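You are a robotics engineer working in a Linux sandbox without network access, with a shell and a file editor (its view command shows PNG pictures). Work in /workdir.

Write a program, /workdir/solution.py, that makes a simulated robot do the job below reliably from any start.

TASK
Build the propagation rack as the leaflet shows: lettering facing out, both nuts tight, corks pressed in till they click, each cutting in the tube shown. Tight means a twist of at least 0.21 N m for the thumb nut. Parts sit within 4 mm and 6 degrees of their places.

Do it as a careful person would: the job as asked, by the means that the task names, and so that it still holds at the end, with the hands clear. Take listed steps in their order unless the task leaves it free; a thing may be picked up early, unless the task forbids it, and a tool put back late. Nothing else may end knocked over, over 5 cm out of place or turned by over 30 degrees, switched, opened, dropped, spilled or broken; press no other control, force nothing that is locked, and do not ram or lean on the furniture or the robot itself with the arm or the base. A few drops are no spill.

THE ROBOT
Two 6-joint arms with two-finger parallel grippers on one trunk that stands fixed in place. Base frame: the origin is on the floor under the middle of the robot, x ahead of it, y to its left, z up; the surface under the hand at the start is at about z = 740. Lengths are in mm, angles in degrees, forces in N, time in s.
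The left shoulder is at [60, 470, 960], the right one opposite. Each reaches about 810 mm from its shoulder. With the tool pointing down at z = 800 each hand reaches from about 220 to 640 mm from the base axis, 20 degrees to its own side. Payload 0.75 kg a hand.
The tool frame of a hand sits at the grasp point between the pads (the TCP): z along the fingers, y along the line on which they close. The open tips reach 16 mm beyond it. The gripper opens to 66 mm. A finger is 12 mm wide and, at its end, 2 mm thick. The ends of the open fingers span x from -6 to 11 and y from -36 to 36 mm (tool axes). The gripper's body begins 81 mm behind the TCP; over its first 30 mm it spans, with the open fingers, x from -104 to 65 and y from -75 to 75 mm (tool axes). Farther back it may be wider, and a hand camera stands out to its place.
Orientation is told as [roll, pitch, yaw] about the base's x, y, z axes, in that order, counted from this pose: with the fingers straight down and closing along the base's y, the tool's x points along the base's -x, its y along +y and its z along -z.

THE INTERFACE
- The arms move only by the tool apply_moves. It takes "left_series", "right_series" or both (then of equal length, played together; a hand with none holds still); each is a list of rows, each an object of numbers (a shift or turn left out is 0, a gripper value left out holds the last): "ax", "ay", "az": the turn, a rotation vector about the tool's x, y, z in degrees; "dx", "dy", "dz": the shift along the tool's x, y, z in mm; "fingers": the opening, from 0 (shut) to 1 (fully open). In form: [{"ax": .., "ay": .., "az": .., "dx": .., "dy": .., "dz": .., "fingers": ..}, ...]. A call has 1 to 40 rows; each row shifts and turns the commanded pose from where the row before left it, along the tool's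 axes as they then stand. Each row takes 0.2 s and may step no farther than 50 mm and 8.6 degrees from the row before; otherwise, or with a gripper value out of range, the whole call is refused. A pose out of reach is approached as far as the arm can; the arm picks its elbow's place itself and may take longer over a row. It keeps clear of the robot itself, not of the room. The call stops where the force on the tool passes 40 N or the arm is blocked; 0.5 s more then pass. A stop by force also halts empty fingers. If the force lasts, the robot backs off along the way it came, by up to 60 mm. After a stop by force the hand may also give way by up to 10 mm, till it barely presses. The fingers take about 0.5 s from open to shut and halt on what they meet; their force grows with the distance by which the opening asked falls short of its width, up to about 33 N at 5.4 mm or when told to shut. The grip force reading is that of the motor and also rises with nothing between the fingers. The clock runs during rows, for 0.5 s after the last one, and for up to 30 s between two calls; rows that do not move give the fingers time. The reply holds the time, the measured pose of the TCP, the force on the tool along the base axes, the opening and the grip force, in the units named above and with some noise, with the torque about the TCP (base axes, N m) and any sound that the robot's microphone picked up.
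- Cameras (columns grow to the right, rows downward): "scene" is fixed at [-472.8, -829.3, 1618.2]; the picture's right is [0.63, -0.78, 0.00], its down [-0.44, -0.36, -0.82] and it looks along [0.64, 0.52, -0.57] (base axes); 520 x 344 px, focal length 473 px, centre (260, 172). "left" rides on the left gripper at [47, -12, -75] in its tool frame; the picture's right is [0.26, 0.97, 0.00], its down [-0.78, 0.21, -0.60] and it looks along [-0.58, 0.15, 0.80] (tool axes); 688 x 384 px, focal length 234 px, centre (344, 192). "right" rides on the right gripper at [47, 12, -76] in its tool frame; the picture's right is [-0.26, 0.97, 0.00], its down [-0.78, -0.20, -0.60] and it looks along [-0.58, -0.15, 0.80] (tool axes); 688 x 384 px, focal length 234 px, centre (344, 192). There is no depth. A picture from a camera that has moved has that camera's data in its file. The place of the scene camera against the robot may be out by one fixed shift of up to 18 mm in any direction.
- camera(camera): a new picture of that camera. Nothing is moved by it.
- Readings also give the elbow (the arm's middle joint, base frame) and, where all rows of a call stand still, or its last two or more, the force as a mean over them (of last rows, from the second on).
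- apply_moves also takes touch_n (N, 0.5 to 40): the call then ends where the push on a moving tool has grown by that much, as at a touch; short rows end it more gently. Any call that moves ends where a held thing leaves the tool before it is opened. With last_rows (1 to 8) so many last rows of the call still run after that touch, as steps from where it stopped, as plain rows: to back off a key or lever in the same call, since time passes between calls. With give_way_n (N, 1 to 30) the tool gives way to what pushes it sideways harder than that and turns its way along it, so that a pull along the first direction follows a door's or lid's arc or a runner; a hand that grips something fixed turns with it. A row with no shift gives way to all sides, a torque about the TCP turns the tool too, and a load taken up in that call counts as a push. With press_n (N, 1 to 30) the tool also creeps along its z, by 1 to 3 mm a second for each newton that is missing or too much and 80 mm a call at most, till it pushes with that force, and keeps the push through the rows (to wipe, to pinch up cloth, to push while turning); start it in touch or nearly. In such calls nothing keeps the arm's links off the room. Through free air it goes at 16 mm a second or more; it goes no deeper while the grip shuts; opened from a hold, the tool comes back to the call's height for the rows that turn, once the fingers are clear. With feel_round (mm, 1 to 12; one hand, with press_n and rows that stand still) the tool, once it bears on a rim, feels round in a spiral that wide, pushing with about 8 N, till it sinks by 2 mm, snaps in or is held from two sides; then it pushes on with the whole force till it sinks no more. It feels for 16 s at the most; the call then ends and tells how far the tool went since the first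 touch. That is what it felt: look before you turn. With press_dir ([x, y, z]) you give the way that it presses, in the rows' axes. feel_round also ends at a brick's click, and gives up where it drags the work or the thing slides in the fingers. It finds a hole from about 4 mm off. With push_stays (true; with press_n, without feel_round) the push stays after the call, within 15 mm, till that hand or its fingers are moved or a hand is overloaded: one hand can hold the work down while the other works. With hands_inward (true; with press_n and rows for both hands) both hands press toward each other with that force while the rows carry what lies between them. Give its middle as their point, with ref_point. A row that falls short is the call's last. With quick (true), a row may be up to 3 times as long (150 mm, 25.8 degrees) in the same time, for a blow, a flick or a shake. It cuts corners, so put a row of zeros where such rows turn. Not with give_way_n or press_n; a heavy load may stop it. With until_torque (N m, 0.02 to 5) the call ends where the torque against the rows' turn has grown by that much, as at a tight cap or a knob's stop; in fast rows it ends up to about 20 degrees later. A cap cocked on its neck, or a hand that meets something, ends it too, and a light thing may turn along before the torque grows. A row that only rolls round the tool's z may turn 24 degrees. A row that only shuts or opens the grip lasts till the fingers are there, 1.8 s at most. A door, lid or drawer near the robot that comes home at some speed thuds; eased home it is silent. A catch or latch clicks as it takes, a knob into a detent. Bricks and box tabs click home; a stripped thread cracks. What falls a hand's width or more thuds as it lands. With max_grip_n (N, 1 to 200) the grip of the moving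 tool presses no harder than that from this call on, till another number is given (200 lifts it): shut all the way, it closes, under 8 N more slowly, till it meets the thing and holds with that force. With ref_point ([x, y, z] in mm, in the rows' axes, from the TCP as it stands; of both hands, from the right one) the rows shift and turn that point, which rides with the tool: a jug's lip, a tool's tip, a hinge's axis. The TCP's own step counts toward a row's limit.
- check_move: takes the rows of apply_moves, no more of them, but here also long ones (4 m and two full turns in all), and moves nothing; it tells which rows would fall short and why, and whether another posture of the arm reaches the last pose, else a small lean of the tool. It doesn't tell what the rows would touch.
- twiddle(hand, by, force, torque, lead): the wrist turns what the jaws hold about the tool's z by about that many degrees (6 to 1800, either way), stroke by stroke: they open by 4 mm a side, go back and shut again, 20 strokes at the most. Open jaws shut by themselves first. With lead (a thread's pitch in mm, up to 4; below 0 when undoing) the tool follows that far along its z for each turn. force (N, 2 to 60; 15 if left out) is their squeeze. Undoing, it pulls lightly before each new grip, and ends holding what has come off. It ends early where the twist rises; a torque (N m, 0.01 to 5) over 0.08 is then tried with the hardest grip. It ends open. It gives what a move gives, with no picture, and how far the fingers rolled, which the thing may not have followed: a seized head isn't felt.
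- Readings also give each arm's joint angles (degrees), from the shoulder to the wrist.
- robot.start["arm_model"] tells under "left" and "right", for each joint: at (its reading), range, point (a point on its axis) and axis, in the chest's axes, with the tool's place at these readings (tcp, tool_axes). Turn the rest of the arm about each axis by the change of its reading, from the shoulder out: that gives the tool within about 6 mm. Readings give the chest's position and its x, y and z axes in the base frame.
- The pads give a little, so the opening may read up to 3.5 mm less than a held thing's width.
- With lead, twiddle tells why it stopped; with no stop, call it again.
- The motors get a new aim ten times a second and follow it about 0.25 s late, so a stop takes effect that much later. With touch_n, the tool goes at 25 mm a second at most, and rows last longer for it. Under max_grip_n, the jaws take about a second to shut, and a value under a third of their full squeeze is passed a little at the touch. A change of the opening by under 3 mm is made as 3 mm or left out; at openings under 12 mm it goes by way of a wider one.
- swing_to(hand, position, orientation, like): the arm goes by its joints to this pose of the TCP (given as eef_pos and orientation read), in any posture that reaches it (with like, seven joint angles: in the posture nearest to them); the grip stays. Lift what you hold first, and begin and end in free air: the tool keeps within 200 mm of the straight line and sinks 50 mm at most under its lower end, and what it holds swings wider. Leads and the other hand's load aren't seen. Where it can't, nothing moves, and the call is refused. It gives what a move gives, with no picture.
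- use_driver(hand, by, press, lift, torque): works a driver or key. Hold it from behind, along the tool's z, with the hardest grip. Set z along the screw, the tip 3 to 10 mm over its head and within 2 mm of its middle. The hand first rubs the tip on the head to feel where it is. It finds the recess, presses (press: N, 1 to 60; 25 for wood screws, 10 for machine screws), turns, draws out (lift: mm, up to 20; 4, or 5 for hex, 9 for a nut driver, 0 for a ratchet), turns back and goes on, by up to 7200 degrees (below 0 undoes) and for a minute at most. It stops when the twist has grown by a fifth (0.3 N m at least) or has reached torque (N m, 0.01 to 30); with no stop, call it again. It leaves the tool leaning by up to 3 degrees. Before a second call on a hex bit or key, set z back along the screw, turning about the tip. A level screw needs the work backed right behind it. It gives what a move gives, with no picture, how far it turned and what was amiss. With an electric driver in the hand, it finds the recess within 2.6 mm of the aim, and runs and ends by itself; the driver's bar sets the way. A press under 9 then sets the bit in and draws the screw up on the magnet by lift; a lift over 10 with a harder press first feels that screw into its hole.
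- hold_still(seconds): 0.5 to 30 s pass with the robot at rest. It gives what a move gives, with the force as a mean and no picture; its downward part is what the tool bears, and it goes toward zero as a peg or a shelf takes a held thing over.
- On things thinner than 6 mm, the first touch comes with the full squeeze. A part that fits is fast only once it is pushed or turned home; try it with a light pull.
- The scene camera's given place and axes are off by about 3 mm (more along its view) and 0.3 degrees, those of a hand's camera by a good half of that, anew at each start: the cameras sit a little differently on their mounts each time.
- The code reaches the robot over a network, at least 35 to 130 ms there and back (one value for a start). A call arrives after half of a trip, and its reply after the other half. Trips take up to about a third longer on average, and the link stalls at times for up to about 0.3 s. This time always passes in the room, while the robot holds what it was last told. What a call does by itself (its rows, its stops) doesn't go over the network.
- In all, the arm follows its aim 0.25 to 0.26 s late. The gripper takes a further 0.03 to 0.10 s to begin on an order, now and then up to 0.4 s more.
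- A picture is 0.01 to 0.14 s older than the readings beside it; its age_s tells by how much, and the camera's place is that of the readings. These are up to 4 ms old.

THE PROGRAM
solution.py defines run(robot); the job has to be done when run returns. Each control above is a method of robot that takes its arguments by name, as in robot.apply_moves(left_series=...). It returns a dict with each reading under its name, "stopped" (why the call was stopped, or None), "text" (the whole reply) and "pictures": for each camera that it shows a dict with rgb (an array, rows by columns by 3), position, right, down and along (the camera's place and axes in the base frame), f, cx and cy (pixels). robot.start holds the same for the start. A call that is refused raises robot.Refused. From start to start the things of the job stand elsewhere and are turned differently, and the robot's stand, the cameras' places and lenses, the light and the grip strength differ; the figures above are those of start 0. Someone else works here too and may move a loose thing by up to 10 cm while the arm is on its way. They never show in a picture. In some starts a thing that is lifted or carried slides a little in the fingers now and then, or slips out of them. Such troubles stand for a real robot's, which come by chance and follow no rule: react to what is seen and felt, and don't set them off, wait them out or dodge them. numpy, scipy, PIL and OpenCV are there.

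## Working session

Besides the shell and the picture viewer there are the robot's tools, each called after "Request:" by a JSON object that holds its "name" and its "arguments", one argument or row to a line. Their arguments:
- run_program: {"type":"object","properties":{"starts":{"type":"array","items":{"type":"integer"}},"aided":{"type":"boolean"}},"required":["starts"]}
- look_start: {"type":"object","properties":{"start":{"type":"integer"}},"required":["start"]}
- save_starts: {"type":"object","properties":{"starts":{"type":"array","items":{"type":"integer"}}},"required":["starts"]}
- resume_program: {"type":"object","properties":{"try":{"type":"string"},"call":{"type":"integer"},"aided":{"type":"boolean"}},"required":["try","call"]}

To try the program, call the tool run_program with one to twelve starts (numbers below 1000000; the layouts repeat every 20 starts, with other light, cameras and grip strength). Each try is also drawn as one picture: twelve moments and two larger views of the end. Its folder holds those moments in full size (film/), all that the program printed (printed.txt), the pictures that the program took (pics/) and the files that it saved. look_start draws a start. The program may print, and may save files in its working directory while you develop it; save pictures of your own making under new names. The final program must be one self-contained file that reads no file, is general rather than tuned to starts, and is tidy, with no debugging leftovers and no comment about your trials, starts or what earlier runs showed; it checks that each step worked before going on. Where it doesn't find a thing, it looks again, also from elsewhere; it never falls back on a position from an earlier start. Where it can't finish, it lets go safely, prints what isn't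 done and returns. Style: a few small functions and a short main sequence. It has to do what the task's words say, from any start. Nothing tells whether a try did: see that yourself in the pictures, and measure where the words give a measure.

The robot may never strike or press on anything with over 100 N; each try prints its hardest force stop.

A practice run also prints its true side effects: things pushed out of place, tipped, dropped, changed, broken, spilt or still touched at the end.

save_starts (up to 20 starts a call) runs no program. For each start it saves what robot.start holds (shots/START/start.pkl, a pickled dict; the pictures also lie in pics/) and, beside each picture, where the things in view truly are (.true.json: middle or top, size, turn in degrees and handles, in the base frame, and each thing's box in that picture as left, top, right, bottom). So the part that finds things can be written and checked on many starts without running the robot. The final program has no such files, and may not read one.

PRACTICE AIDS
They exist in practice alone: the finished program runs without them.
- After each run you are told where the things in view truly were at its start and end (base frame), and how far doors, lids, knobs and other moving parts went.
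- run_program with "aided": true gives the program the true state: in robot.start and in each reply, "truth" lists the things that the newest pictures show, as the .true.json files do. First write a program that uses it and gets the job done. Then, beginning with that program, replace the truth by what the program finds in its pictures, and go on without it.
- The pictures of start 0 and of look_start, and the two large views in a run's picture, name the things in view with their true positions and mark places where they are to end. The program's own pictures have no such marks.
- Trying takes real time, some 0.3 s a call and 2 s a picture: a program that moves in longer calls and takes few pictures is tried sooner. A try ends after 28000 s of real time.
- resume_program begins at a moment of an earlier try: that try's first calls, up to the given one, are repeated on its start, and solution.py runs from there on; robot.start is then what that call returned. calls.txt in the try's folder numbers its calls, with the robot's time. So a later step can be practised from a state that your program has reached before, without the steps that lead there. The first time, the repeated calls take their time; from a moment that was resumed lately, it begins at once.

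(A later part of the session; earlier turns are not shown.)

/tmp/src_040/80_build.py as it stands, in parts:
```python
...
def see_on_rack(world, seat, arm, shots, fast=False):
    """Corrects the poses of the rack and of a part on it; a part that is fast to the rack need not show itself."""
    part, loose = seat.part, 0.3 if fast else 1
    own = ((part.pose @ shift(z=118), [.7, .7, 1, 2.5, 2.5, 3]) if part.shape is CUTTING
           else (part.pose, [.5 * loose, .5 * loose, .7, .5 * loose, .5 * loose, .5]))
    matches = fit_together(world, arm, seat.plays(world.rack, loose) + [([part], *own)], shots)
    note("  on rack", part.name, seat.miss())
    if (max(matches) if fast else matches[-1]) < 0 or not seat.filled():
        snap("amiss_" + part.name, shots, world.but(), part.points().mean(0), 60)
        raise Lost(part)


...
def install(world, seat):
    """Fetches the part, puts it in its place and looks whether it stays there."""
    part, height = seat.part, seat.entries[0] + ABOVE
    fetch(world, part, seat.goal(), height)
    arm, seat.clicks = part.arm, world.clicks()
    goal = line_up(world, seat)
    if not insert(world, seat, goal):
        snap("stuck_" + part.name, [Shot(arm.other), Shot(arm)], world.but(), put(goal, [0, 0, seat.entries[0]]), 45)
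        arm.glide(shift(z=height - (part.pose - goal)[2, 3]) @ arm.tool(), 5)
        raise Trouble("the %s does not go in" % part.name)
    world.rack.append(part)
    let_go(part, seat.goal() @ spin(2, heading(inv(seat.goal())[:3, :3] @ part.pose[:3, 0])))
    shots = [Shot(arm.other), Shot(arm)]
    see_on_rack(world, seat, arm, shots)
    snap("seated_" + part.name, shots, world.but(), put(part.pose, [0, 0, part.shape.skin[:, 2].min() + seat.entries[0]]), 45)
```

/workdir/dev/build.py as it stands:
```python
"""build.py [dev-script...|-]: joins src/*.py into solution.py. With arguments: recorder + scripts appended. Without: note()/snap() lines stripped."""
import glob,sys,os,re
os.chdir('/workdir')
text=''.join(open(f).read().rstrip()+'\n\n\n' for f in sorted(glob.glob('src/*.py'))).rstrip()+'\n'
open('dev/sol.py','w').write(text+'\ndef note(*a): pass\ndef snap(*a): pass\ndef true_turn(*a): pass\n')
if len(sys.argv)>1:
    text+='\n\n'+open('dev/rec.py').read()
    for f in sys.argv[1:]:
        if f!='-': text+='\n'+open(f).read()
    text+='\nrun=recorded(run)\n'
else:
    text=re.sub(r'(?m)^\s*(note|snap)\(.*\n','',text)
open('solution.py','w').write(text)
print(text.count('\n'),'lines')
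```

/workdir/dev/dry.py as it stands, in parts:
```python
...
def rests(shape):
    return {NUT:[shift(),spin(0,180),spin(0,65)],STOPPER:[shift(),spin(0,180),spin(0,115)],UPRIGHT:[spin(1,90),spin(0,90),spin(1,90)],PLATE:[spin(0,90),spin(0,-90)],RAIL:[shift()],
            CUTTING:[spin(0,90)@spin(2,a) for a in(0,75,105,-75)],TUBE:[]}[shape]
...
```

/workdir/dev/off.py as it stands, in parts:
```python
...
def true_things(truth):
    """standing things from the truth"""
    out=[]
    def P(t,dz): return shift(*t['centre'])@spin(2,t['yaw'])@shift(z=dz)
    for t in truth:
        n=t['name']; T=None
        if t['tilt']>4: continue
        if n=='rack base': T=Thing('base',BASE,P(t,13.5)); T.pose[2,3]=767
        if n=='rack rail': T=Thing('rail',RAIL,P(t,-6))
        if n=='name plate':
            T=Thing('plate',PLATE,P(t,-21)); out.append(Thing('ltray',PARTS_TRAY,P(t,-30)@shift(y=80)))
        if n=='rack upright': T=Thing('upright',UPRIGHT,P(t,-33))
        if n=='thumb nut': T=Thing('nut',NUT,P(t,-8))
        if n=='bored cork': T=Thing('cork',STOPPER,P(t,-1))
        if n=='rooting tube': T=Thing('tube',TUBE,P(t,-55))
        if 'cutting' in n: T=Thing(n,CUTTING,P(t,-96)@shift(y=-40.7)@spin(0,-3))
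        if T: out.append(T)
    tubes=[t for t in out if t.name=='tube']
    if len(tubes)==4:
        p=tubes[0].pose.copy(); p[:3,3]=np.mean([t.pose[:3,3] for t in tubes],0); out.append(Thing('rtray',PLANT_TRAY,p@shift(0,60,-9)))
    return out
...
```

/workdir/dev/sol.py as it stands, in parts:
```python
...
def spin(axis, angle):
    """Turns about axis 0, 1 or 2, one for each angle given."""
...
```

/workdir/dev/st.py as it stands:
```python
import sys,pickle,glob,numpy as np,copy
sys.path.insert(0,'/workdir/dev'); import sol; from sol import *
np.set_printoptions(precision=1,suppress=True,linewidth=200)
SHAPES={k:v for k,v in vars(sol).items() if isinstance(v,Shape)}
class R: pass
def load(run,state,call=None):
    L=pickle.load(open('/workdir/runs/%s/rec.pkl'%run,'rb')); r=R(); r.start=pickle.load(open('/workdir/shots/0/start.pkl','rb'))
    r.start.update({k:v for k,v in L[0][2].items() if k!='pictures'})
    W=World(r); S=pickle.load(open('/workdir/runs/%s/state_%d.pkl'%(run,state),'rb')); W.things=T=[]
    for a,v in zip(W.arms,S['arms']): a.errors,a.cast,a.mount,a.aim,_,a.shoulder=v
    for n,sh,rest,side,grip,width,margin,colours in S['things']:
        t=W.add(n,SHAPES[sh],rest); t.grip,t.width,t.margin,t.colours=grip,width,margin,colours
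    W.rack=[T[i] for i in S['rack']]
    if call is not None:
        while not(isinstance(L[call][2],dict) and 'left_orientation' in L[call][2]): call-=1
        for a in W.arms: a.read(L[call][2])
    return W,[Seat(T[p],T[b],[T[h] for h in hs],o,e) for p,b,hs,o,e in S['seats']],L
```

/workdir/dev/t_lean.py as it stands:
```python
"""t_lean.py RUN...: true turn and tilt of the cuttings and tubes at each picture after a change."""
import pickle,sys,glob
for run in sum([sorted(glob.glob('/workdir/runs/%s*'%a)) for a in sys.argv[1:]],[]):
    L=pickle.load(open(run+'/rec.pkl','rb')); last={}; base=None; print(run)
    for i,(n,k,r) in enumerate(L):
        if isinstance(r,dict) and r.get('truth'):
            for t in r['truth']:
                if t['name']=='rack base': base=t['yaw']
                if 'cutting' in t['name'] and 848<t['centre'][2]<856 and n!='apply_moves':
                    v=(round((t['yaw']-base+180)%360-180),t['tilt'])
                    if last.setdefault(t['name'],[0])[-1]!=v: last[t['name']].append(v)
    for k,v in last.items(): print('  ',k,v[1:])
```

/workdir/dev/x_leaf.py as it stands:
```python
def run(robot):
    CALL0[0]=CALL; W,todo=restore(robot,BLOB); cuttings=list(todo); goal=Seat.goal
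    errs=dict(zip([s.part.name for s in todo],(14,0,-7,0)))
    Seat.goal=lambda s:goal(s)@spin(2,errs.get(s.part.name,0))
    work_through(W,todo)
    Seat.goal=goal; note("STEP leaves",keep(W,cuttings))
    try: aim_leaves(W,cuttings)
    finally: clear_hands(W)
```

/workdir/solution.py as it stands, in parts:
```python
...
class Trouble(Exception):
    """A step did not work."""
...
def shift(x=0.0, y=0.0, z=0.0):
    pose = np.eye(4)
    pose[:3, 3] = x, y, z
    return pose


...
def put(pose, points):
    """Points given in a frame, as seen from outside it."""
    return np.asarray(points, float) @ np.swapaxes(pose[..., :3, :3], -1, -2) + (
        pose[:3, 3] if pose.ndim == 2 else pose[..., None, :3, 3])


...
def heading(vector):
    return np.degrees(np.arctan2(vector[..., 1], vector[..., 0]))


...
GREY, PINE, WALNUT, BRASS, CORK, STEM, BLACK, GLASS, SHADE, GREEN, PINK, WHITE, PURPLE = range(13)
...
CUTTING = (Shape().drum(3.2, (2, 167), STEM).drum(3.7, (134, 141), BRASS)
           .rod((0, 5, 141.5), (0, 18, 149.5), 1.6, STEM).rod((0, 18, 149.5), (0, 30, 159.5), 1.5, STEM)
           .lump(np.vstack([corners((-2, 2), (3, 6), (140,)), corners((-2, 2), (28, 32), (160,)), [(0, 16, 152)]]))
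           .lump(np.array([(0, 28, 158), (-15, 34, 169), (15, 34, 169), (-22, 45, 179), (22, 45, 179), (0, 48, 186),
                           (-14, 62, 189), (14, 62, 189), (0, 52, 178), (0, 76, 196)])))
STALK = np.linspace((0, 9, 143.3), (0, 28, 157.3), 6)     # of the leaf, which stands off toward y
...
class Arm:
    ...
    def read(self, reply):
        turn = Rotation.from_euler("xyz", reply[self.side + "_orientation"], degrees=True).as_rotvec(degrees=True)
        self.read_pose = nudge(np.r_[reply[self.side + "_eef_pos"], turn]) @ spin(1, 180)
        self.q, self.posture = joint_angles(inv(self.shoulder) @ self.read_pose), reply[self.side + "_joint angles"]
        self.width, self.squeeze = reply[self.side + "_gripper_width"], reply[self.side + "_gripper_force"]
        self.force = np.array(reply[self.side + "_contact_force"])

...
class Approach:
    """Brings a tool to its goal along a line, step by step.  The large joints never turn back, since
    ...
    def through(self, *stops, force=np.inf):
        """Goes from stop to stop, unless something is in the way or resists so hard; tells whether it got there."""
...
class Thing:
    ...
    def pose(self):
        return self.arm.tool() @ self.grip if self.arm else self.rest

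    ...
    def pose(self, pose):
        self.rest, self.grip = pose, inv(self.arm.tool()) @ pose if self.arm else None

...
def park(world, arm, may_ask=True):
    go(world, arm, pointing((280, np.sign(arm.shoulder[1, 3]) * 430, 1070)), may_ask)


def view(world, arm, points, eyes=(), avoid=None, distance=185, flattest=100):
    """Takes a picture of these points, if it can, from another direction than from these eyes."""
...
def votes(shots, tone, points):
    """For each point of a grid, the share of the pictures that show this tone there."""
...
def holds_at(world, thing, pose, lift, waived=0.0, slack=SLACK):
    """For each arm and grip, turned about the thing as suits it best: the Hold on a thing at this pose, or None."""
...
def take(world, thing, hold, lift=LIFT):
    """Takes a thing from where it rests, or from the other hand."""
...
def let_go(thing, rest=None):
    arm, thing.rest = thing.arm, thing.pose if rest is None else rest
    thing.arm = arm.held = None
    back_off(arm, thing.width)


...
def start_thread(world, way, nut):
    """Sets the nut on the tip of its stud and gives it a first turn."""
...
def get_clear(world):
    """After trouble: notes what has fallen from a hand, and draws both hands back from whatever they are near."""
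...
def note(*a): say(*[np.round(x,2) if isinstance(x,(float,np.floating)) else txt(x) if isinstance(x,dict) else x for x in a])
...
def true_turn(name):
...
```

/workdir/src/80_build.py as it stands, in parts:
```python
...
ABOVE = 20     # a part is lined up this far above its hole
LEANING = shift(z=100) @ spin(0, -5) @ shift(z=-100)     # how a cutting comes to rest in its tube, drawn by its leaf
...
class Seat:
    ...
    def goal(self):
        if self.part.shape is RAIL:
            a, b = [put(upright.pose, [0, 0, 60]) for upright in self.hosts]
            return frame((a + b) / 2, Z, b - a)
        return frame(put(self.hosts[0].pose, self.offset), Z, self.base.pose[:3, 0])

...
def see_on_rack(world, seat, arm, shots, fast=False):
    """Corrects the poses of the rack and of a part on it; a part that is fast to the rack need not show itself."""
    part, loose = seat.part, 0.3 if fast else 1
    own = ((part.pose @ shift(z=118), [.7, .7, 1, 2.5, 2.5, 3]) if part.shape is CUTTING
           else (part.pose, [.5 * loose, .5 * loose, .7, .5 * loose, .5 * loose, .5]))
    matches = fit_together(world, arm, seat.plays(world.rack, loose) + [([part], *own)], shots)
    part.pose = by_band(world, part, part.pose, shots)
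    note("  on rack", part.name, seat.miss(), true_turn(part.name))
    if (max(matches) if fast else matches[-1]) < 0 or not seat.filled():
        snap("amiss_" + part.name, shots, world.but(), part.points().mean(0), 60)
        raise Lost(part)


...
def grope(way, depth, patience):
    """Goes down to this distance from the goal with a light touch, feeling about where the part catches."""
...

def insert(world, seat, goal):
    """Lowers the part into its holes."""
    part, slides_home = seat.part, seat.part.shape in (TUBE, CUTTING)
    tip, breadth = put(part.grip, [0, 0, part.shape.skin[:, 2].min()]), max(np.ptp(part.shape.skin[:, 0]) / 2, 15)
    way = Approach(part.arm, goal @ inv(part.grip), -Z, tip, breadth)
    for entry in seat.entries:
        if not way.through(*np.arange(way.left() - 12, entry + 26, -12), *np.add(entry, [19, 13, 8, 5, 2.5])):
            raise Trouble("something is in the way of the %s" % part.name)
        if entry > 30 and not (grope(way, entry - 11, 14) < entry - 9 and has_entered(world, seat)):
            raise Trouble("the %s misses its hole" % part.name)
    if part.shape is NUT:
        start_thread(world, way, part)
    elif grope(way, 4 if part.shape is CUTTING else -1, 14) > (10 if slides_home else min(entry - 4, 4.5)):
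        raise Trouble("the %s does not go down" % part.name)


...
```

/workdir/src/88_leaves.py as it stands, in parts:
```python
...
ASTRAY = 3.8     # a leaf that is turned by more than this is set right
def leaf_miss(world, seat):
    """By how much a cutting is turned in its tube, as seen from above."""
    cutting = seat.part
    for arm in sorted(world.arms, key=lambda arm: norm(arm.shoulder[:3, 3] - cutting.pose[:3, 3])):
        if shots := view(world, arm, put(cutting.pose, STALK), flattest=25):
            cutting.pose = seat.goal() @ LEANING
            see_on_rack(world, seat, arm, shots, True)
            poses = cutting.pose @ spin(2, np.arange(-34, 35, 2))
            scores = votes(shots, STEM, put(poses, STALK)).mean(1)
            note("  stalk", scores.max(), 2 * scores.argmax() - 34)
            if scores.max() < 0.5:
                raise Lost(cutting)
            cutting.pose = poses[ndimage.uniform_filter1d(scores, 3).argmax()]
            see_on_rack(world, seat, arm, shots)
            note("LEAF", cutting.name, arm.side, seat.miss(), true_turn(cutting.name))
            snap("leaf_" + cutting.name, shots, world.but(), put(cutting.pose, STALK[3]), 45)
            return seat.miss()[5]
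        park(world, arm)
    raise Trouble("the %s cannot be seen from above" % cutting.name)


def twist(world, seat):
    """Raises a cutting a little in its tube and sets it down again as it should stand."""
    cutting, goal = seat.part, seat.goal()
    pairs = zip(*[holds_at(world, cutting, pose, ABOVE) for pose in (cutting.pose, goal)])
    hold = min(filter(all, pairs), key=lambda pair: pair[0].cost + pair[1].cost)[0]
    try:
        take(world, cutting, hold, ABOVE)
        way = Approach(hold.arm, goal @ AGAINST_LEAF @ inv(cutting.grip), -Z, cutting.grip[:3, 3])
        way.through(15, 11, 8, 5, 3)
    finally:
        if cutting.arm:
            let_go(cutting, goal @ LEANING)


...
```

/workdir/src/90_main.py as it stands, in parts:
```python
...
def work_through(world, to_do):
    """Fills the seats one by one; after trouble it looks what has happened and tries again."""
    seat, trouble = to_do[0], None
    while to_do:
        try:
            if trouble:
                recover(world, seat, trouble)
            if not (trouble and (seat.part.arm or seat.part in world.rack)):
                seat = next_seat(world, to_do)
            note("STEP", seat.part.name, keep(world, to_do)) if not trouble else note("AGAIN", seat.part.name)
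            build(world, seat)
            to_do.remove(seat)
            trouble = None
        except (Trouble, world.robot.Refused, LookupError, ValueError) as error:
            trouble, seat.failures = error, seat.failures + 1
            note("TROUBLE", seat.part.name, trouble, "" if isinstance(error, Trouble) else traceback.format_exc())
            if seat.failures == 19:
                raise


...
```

```bash
cd /workdir/dev; python3 - <<'E'
from st import *
for run in ('055_start1002','056_start1002'):
    L=pickle.load(open('/workdir/runs/%s/rec.pkl'%run,'rb'))
    for i,(n,k,r) in enumerate(L):
        for side in('left','right'):
            rows=k.get(side+'_series') if isinstance(k,dict) else None
            if rows and abs(rows[0].get('fingers',0)-20.4/66)<.01 and L[i-1][2].get(side+'_gripper_width',99)<9:
                R=Rotation.from_euler('xyz',r[side+'_orientation'],degrees=True).as_matrix()@spin(1,180)[:3,:3]
                B=spin(2,-111.5)[:3,:3]; T=B.T@R
                print(run[:3],i,side,'close',T[:,1].round(2),'fingers',T[:,2].round(2),[(t['name'][:3],t['tilt']) for t in r['truth'] if 'tube' in t['name']], L[i-1][2][side+'_contact_force'], r[side+'_gripper_width'])
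E
```

```text
055 65 right close [0.6 0.8 0. ] fingers [-0.8  0.6 -0.2] [('roo', 0), ('roo', 0), ('roo', 0)] [-3.9, -4.8, 5.6] 20.2
055 152 right close [ 0. -1. -0.] fingers [-0.8 -0.  -0.5] [('roo', 0), ('roo', 0), ('roo', 0), ('roo', 0)] [2.7, 1.8, 6.2] 20.2
055 223 right close [-0.3 -1.  -0. ] fingers [-0.7  0.2 -0.7] [('roo', 0), ('roo', 1), ('roo', 0), ('roo', 0)] [3.1, 3.0, 5.4] 20.2
055 288 right close [ 1.  -0.1 -0. ] fingers [ 0.1  1.  -0.2] [('roo', 0), ('roo', 1), ('roo', 1), ('roo', 0)] [-7.1, -12.4, 4.6] 20.2
055 325 left close [-0.9  0.3 -0. ] fingers [ 0.2  0.5 -0.8] [('roo', 2), ('roo', 1), ('roo', 1), ('roo', 0)] [1.8, -2.2, 6.1] 20.0
055 360 left close [-1.  -0.2 -0. ] fingers [-0.1  0.7 -0.7] [('roo', 2), ('roo', 1), ('roo', 1), ('roo', 0)] [-0.4, 0.3, 4.2] 20.2
055 395 left close [-1. -0. -0.] fingers [ 0.   0.7 -0.7] [('roo', 1), ('roo', 1), ('roo', 2), ('roo', 0)] [2.1, -1.2, 3.9] 20.0
056 65 right close [0.6 0.8 0. ] fingers [-0.8  0.6 -0.2] [('roo', 0), ('roo', 0), ('roo', 0), ('roo', 0)] [-2.8, -5.2, 3.5] 20.2
056 127 right close [ 0.  -1.  -0.1] fingers [-0.9 -0.  -0.5] [('roo', 0), ('roo', 0), ('roo', 0), ('roo', 0)] [-0.1, -0.6, 3.5] 20.0
056 191 right close [-0.3 -1.  -0.1] fingers [-0.7  0.2 -0.7] [('roo', 0), ('roo', 1), ('roo', 0), ('roo', 0)] [0.6, 2.0, 4.8] 20.2
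056 297 right close [-1. -0. -0.] fingers [ 0.   0.9 -0.5] [('roo', 0), ('roo', 1), ('roo', 1), ('roo', 1)] [-0.8, -2.3, 1.3] 20.0
056 332 left close [-0.9  0.3 -0. ] fingers [ 0.2  0.5 -0.8] [('roo', 2), ('roo', 1), ('roo', 1), ('roo', 1)] [-2.6, 2.5, 2.7] 20.0
056 366 left close [-1. -0. -0.] fingers [ 0.   0.7 -0.7] [('roo', 2), ('roo', 1), ('roo', 2), ('roo', 1)] [1.6, -0.7, 4.0] 20.0
056 405 left close [-0.9  0.3 -0. ] fingers [ 0.2  0.7 -0.7] [('roo', 1), ('roo', 1), ('roo', 2), ('roo', 1)] [1.0, -0.6, 2.6] 20.0
```

```bash
cd /workdir; cp keep/src_053/80_build.py src/80_build.py; python3 - <<'E'
def sub(f,a,b):
    s=open(f).read(); assert s.count(a)==1,(f,a,s.count(a)); open(f,'w').write(s.replace(a,b))
sub('src/80_build.py','note("  on rack", part.name, seat.miss())','note("  on rack", part.name, seat.miss(), true_turn(part.name))')
sub('src/80_build.py','''def insert(world, seat, goal):''','''def leaning(pose, angle=5):
    """The pose of a cutting that its leaf has drawn aside in the cork's bore; at 5 degrees it rests."""
    return pose @ shift(z=100) @ spin(0, -angle) @ shift(z=-100)


def lean_in(cutting, goal):
    """Sets a cutting down in its tube nearly as it will rest: falling over, it would knock the tube aslant."""
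    tool = leaning(goal @ shift(y=-1.2), 3) @ inv(cutting.grip)
    way = Approach(cutting.arm, tool, -Z, put(cutting.grip, [0, 0, 100]))
    way.through(8, 6, 4)
    grope(way, 1.5, 2)


def insert(world, seat, goal):''')
sub('src/80_build.py','''        start_thread(world, way, part)
''','''        start_thread(world, way, part)
    elif part.shape is CUTTING:
        lean_in(part, goal)
''')
sub('src/80_build.py','''    let_go(part, seat.goal() @ spin(2, heading(inv(seat.goal())[:3, :3] @ part.pose[:3, 0])))
''','''    rest = seat.goal() @ spin(2, heading(inv(seat.goal())[:3, :3] @ part.pose[:3, 0]))
    let_go(part, leaning(rest) if part.shape is CUTTING else rest)
''')
sub('src/88_leaves.py','cutting.pose = seat.goal() @ LEANING','cutting.pose = leaning(seat.goal())')
s=open('src/88_leaves.py').read()
s=s[:s.index('def twist')]+'''def twist(world, cutting, goal):
    """Raises a cutting a little in its tube and sets it down again, turned like the goal."""
    pairs = zip(*[holds_at(world, cutting, pose, ABOVE) for pose in (cutting.pose, leaning(goal))])
    hold = min(filter(all, pairs), key=lambda pair: pair[0].cost + pair[1].cost)[0]
    try:
        take(world, cutting, hold, ABOVE)
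        lean_in(cutting, goal)
    finally:
        if cutting.arm:
            let_go(cutting, leaning(goal))


def aim_leaves(world, to_do):
    """Goes over the cuttings till each leaf is seen to point as the leaflet shows.
    A stem rolls as the pads meet it, so a further twist allows for what the last one missed."""
    aims = {}
    for _ in range(5):
        for seat in list(to_do):
            try:
                miss = leaf_miss(world, seat)
                if abs(miss) < ASTRAY:
                    to_do.remove(seat)
                else:
                    aims[seat] = np.clip(aims[seat] - miss / 2, -6, 6) if seat in aims else 0
                    twist(world, seat.part, seat.goal() @ spin(2, aims[seat]))
            except (Trouble, world.robot.Refused, ValueError):
                note("TROUBLE", seat.part.name, traceback.format_exc())
                get_clear(world)
    if to_do:
        raise Trouble("a leaf stays turned")
'''
open('src/88_leaves.py','w').write(s)
open('dev/t_series.py','w').write('''import pickle,sys,glob
L=pickle.load(open(glob.glob('/workdir/runs/%s*'%sys.argv[1])[0]+'/rec.pkl','rb'))
last={}
for i,(n,k,r) in enumerate(L):
    if isinstance(r,dict) and r.get('truth'):
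        row=[]
        for t in r['truth']:
            if ('cutting' in t['name'] and 848<t['centre'][2]<868 and abs(t['centre'][1])<150) or 'tube' in t['name']:
                key=t['name'][:3] if 'cutting' in t['name'] else 't'+str(round(t['centre'][1]/56))
                v=(*map(int,t['centre']),int(t['yaw']),t['tilt']) if 'cutting' in t['name'] else t['tilt']
                if last.get(key)!=v: row.append('%s %s'%(key,v)); last[key]=v
        if row: print(i,n[:5],'F' if 'fingers' in str(k) else '',*row)
''')
E
python3 dev/build.py dev/x_blob.py dev/x_leaf.py; python3 -m pyflakes solution.py 2>/dev/null | head
```

```text
2429 lines
```

Request:
{"name": "resume_program", "arguments": {
  "try": "053_start1002",
  "call": 1463,
  "aided": true
}}

```text
start 1002: the program ran to its end; ended at 3300 s after 379 calls; force stops 0; side effects: none; picture: runs/057_start1002/film.png
truly, at the start (base frame, mm): rack base middle [522.0, 26.0, 753.0], turned -111.0 degrees; rack rail middle [355.0, 28.0, 746.0], turned -85.0 degrees; name plate middle [385.0, 355.0, 770.0], turned -90.0 degrees; rack upright middle [545.0, 405.0, 798.0], turned -90.0 degrees; rack upright middle [545.0, 305.0, 798.0], turned -90.0 degrees; rooting tube middle [420.0, -216.0, 804.0], turned -90.0 degrees; green cutting middle [540.0, -328.0, 845.0], turned -90.0 degrees; rooting tube middle [420.0, -272.0, 804.0], turned -90.0 degrees; pink cutting middle [540.0, -216.0, 845.0], turned -90.0 degrees; rooting tube middle [420.0, -328.0, 804.0], turned -90.0 degrees; white cutting middle [540.0, -384.0, 845.0], turned -90.0 degrees; rooting tube middle [420.0, -384.0, 804.0], turned -90.0 degrees; purple cutting middle [269.0, -284.0, 742.0], turned 27.0 degrees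; thumb nut middle [488.0, 400.0, 757.0], turned -90.0 degrees; thumb nut middle [488.0, 310.0, 757.0], turned -90.0 degrees; bored cork middle [435.0, 436.0, 760.0], turned -90.0 degrees
truly, at the end (base frame, mm): rack base middle [523.0, 27.0, 753.0], turned -112.0 degrees; rack rail middle [533.0, 22.0, 833.0], turned -111.0 degrees; name plate middle [490.0, 40.0, 772.0], turned -112.0 degrees; rack upright middle [587.0, 157.0, 800.0], turned -111.0 degrees; rack upright middle [481.0, -113.0, 800.0], turned -114.0 degrees; rooting tube middle [567.0, 106.0, 806.0], turned 143.0 degrees; green cutting middle [601.0, 91.0, 850.0], turned -114.0 degrees; rooting tube middle [545.0, 50.0, 806.0], turned 28.0 degrees; pink cutting middle [579.0, 34.0, 850.0], turned -114.0 degrees; rooting tube middle [523.0, -6.0, 806.0], turned 30.0 degrees; white cutting middle [558.0, -19.0, 850.0], turned -110.0 degrees; rooting tube middle [502.0, -62.0, 806.0], turned -110.0 degrees; purple cutting middle [536.0, -75.0, 851.0], turned -111.0 degrees; thumb nut middle [587.0, 157.0, 847.0], turned 92.0 degrees; thumb nut middle [481.0, -113.0, 847.0], turned 131.0 degrees; bored cork middle [568.0, 105.0, 862.0], turned -23.0 degrees
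```

```bash
cd /workdir; grep -a "^LEAF\|^TROUBLE\|^STEP\|^take\|Lost\|Error\|stalk" runs/057_start1002/out.txt | sed "s/'rack base': //; s/'rack rail': //" | cut -c1-170; python3 dev/t_lean.py 057; python3 dev/t_series.py 057
```

```text
STEP green cutting state 15 call 1463 t 2609
take green cutting right lean 72.49 width 6.4 roll 0
STEP pink cutting state 16 call 1532 t 2759
take pink cutting right lean 60.35 width 6.4 roll 0
STEP white cutting state 17 call 1597 t 2874
take white cutting right lean 44.85 width 6.4 roll 0
STEP purple cutting state 18 call 1663 t 2989
take purple cutting right lean 53.52 width 6.4 roll 0
STEP leaves state 15 call 1734 t 3118
  stalk 0.84 12
LEAF green cutting left [ 2.64 -8.83  0.45 -5.55 -0.95 12.88] true {(-112.0, 0), (-111.0, 0), 'green cutting': (-99.0, 6)}
take green cutting left lean 24.46 width 6.4 roll 0
  stalk 0.84 -4
LEAF pink cutting left [ -1.   -10.25   0.8   -5.87   0.53  -4.47] true {(-112.0, 0), (-111.0, 0), 'pink cutting': (-116.0, 5)}
take pink cutting left lean 38.97 width 6.4 roll 0
  stalk 0.82 -4
LEAF white cutting right [ -2.92 -10.17   0.04  -6.16   1.31  -6.17] true {(-112.0, 0), (-111.0, 0), 'white cutting': (-118.0, 5)}
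take white cutting left lean 38.76 width 6.4 roll 0
  stalk 0.84 0
LEAF purple cutting right [-0.03 -8.35 -0.04 -5.13  0.43  0.89] true {(-112.0, 0), (-111.0, 0), 'purple cutting': (-111.0, 4)}
  stalk 0.84 -2
LEAF green cutting left [  0.07 -10.63   0.79  -6.02  -0.2   -2.02] true {(-112.0, 0), (-111.0, 0), 'green cutting': (-114.0, 6)}
  stalk 0.81 -2
LEAF pink cutting left [  1.17 -12.12   1.02  -6.78  -0.73  -2.61] true {(-112.0, 0), (-111.0, 0), 'pink cutting': (-114.0, 6)}
  stalk 0.84 0
LEAF white cutting right [  0.97 -10.07   0.59  -6.24   0.12   1.94] true {(-112.0, 0), (-111.0, 0), 'white cutting': (-110.0, 6)}
/workdir/runs/057_start1002
   green cutting [(13, 6), (-2, 6)]
   pink cutting [(-4, 6), (-4, 5), (-2, 6)]
   white cutting [(-6, 5), (2, 6)]
   purple cutting [(1, 4)]
0 start  t2 0 t1 0 t0 0 t-1 0
57 apply  gre (601, 100, 864, -98, 2)
58 apply  gre (602, 102, 865, -98, 1)
59 apply  gre (603, 102, 866, -98, 1)
60 swing  gre (601, 100, 857, -98, 4)
61 apply  gre (601, 102, 859, -98, 4)
62 apply  gre (601, 101, 857, -98, 4)
63 apply  gre (601, 99, 855, -99, 4)
64 apply F t2 2 gre (604, 99, 850, -99, 6)
122 apply  pin (576, 35, 865, -116, 0)
123 apply  pin (577, 35, 864, -116, 0)
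124 swing  pin (574, 34, 859, -117, 3)
125 apply  pin (575, 34, 858, -117, 3)
126 apply  pin (575, 34, 857, -117, 3)
127 apply  pin (575, 34, 854, -117, 3)
128 apply  pin (575, 35, 852, -117, 3)
129 apply F t1 1 pin (578, 33, 851, -116, 6)
182 apply  t0 1
183 apply  t2 1 t0 0
188 apply  whi (555, -24, 864, -119, 1)
189 apply  whi (555, -22, 862, -119, 0)
190 swing  t0 1 whi (552, -25, 859, -119, 3)
191 apply  t0 0 whi (552, -22, 858, -119, 3)
192 apply  whi (551, -22, 857, -119, 3)
193 apply  whi (553, -23, 855, -119, 3)
194 apply  whi (552, -22, 852, -119, 3)
195 apply F t0 1 whi (555, -24, 851, -118, 5)
196 apply  pin (578, 33, 851, -116, 5) whi (556, -24, 851, -118, 5)
250 apply  t-1 1
252 apply  t-1 0
254 apply  t-1 1
256 apply  t-1 0
261 swing  pur (534, -75, 864, -111, 0)
262 apply  pur (534, -74, 863, -111, 0)
263 apply  pur (534, -74, 862, -111, 0)
264 apply  pur (534, -74, 860, -111, 0)
265 apply  pur (534, -74, 856, -111, 1)
266 apply F pur (536, -75, 851, -111, 4)
293 apply F t2 2 gre (604, 99, 851, -99, 5) pin (578, 33, 851, -116, 6)
294 apply  t2 0 gre (603, 100, 867, -98, 5) pin (578, 33, 851, -116, 5)
296 apply  gre (600, 92, 862, -112, 2)
297 apply  gre (600, 92, 857, -112, 3)
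299 apply  t2 1 gre (600, 91, 854, -112, 2)
300 apply F t2 2 gre (601, 91, 850, -114, 6)
323 apply F t1 2 pin (578, 32, 851, -116, 6)
324 apply  t1 1 pin (576, 30, 867, -119, 5)
325 swing  t1 0
326 apply  pin (577, 33, 863, -116, 2)
327 apply  pin (577, 33, 859, -116, 2)
328 apply  pin (577, 33, 856, -116, 2)
329 apply  pin (576, 33, 852, -116, 3)
330 apply F t1 1 pin (579, 34, 850, -114, 6)
355 apply F t0 2 whi (555, -24, 851, -117, 6)
356 apply  t0 0
358 apply  whi (555, -18, 861, -109, 2)
359 apply  whi (555, -18, 859, -109, 2)
360 apply  whi (555, -17, 855, -109, 2)
361 apply F t0 2 whi (558, -19, 850, -110, 6)
```

```bash
cd /workdir; cp keep/src_053/80_build.py src/80_build.py; cat > src/88_leaves.py <<'E'
# ---------------------------------------------------------------- turning the leaves

ASTRAY = 4.2     # a leaf that is turned by more than this is set right
BORE = 100     # how far above its foot a cutting bears on its cork


def leaning(pose, angle=5):
    """The pose of a cutting that its leaf has drawn aside in its tube; it comes to rest at about 5 degrees."""
    return pose @ shift(z=BORE) @ spin(0, -angle) @ shift(z=-BORE)


def leaf_miss(world, seat):
    """By how much a cutting is turned in its tube, as its leaf's stalk shows from above."""
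    cutting = seat.part
    for arm in sorted(world.arms, key=lambda arm: norm(arm.shoulder[:3, 3] - cutting.pose[:3, 3])):
        if shots := view(world, arm, put(cutting.pose, STALK), flattest=25):
            cutting.pose = leaning(seat.goal())
            see_on_rack(world, seat, arm, shots, True)
            poses = cutting.pose @ spin(2, np.arange(-34, 35, 2))
            scores = ndimage.uniform_filter1d(votes(shots, STEM, put(poses, STALK)).mean(1), 3)
            if scores.max() > 0.45:
                cutting.pose = poses[scores.argmax()]
                see_on_rack(world, seat, arm, shots)
                note("LEAF", cutting.name, arm.side, scores.max(), seat.miss(), true_turn(cutting.name))
                return seat.miss()[5]
        park(world, arm)
    raise Trouble("the stalk of the %s does not show" % cutting.name)


def twist(world, cutting, goal):
    """Raises a cutting a little in its tube and sets it down turned like the goal, leaning nearly as it will rest."""
    pairs = zip(*[holds_at(world, cutting, pose, ABOVE) for pose in (cutting.pose, leaning(goal))])
    hold = min(filter(all, pairs), key=lambda pair: pair[0].cost + pair[1].cost)[0]
    try:
        take(world, cutting, hold, ABOVE)
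        tool = leaning(goal @ shift(y=-1.2), 3) @ inv(cutting.grip)
        way = Approach(hold.arm, tool, -Z, put(cutting.grip, BORE * Z))
        way.through(8, 6, 4)
        grope(way, 1.5, 2)
    finally:
        if cutting.arm:
            let_go(cutting, leaning(goal))


def aim_leaves(world, to_do):
    """Goes over the cuttings till each leaf is seen to point as the leaflet shows.
    A stem rolls as the pads meet it, so a further twist allows for what the last one missed."""
    aims = {}
    for _ in range(5):
        for seat in list(to_do):
            try:
                miss = leaf_miss(world, seat)
                if abs(miss) < ASTRAY:
                    to_do.remove(seat)
                else:
                    print("Turning the %s back by %.0f degrees." % (seat.part.name, abs(miss)))
                    aims[seat] = np.clip(aims[seat] - miss / 2, -6, 6) if seat in aims else 0
                    twist(world, seat.part, seat.goal() @ spin(2, aims[seat]))
            except (Trouble, world.robot.Refused, ValueError) as trouble:
                print("Setback with the %s: %s." % (seat.part.name, trouble))
                get_clear(world)
    if to_do:
        raise Trouble("a leaf is not seen to point the right way")
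E
python3 - <<'E'
def sub(f,a,b):
    s=open(f).read(); assert s.count(a)==1,(f,a,s.count(a)); open(f,'w').write(s.replace(a,b))
sub('/workdir/src/90_main.py','''            if seat.failures == 19:''','''            print("Setback with the %s: %s." % (seat.part.name, trouble))
            if seat.failures == 19:''')
E
sed -n 1,25p src/00_head.py; python3 dev/build.py; diff keep/final_054.py solution.py | grep -v "^>" ; python3 -c "import ast;ast.parse(open('solution.py').read())"; awk 'length>120' solution.py | head; grep -n "true_turn\|note(\|snap(\|traceback" solution.py
```

```text
"""Builds the propagation rack with two arms and their hand cameras.

The arms are first calibrated from a round of pictures.  Every part has a small 3D model that is
fitted to the edges in the pictures: before it is picked, in the hand, and again where it ends.
Lengths are in mm, angles in degrees, and a pose is a 4x4 matrix in the robot's base frame.
"""
import contextlib
import itertools

import cv2
import numpy as np
from numpy.linalg import inv, norm
from scipy import ndimage
from scipy.optimize import linear_sum_assignment
from scipy.spatial import ConvexHull
from scipy.spatial.distance import cdist
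from scipy.spatial.transform import Rotation

TABLE = 740.0
X, Z = np.eye(3)[[0, 2]]
RANDOM = np.random.default_rng(0)


class Trouble(Exception):
    """A step did not work."""
2292 lines
1694c1694
< def take(world, thing, hold):
---
1725c1725
<         arm.glide(shift(z=LIFT) @ arm.tool(), 5)
---
2100a2101,2164
2197a2262
2216a2282
2217a2284,2285
```

```bash
cd /workdir; ls runs | grep -E "start12[0-9][0-9]$"; cp solution.py keep/final_058.py; rm -rf keep/src_058; cp -r src keep/src_058
```

```text
(no output)
```

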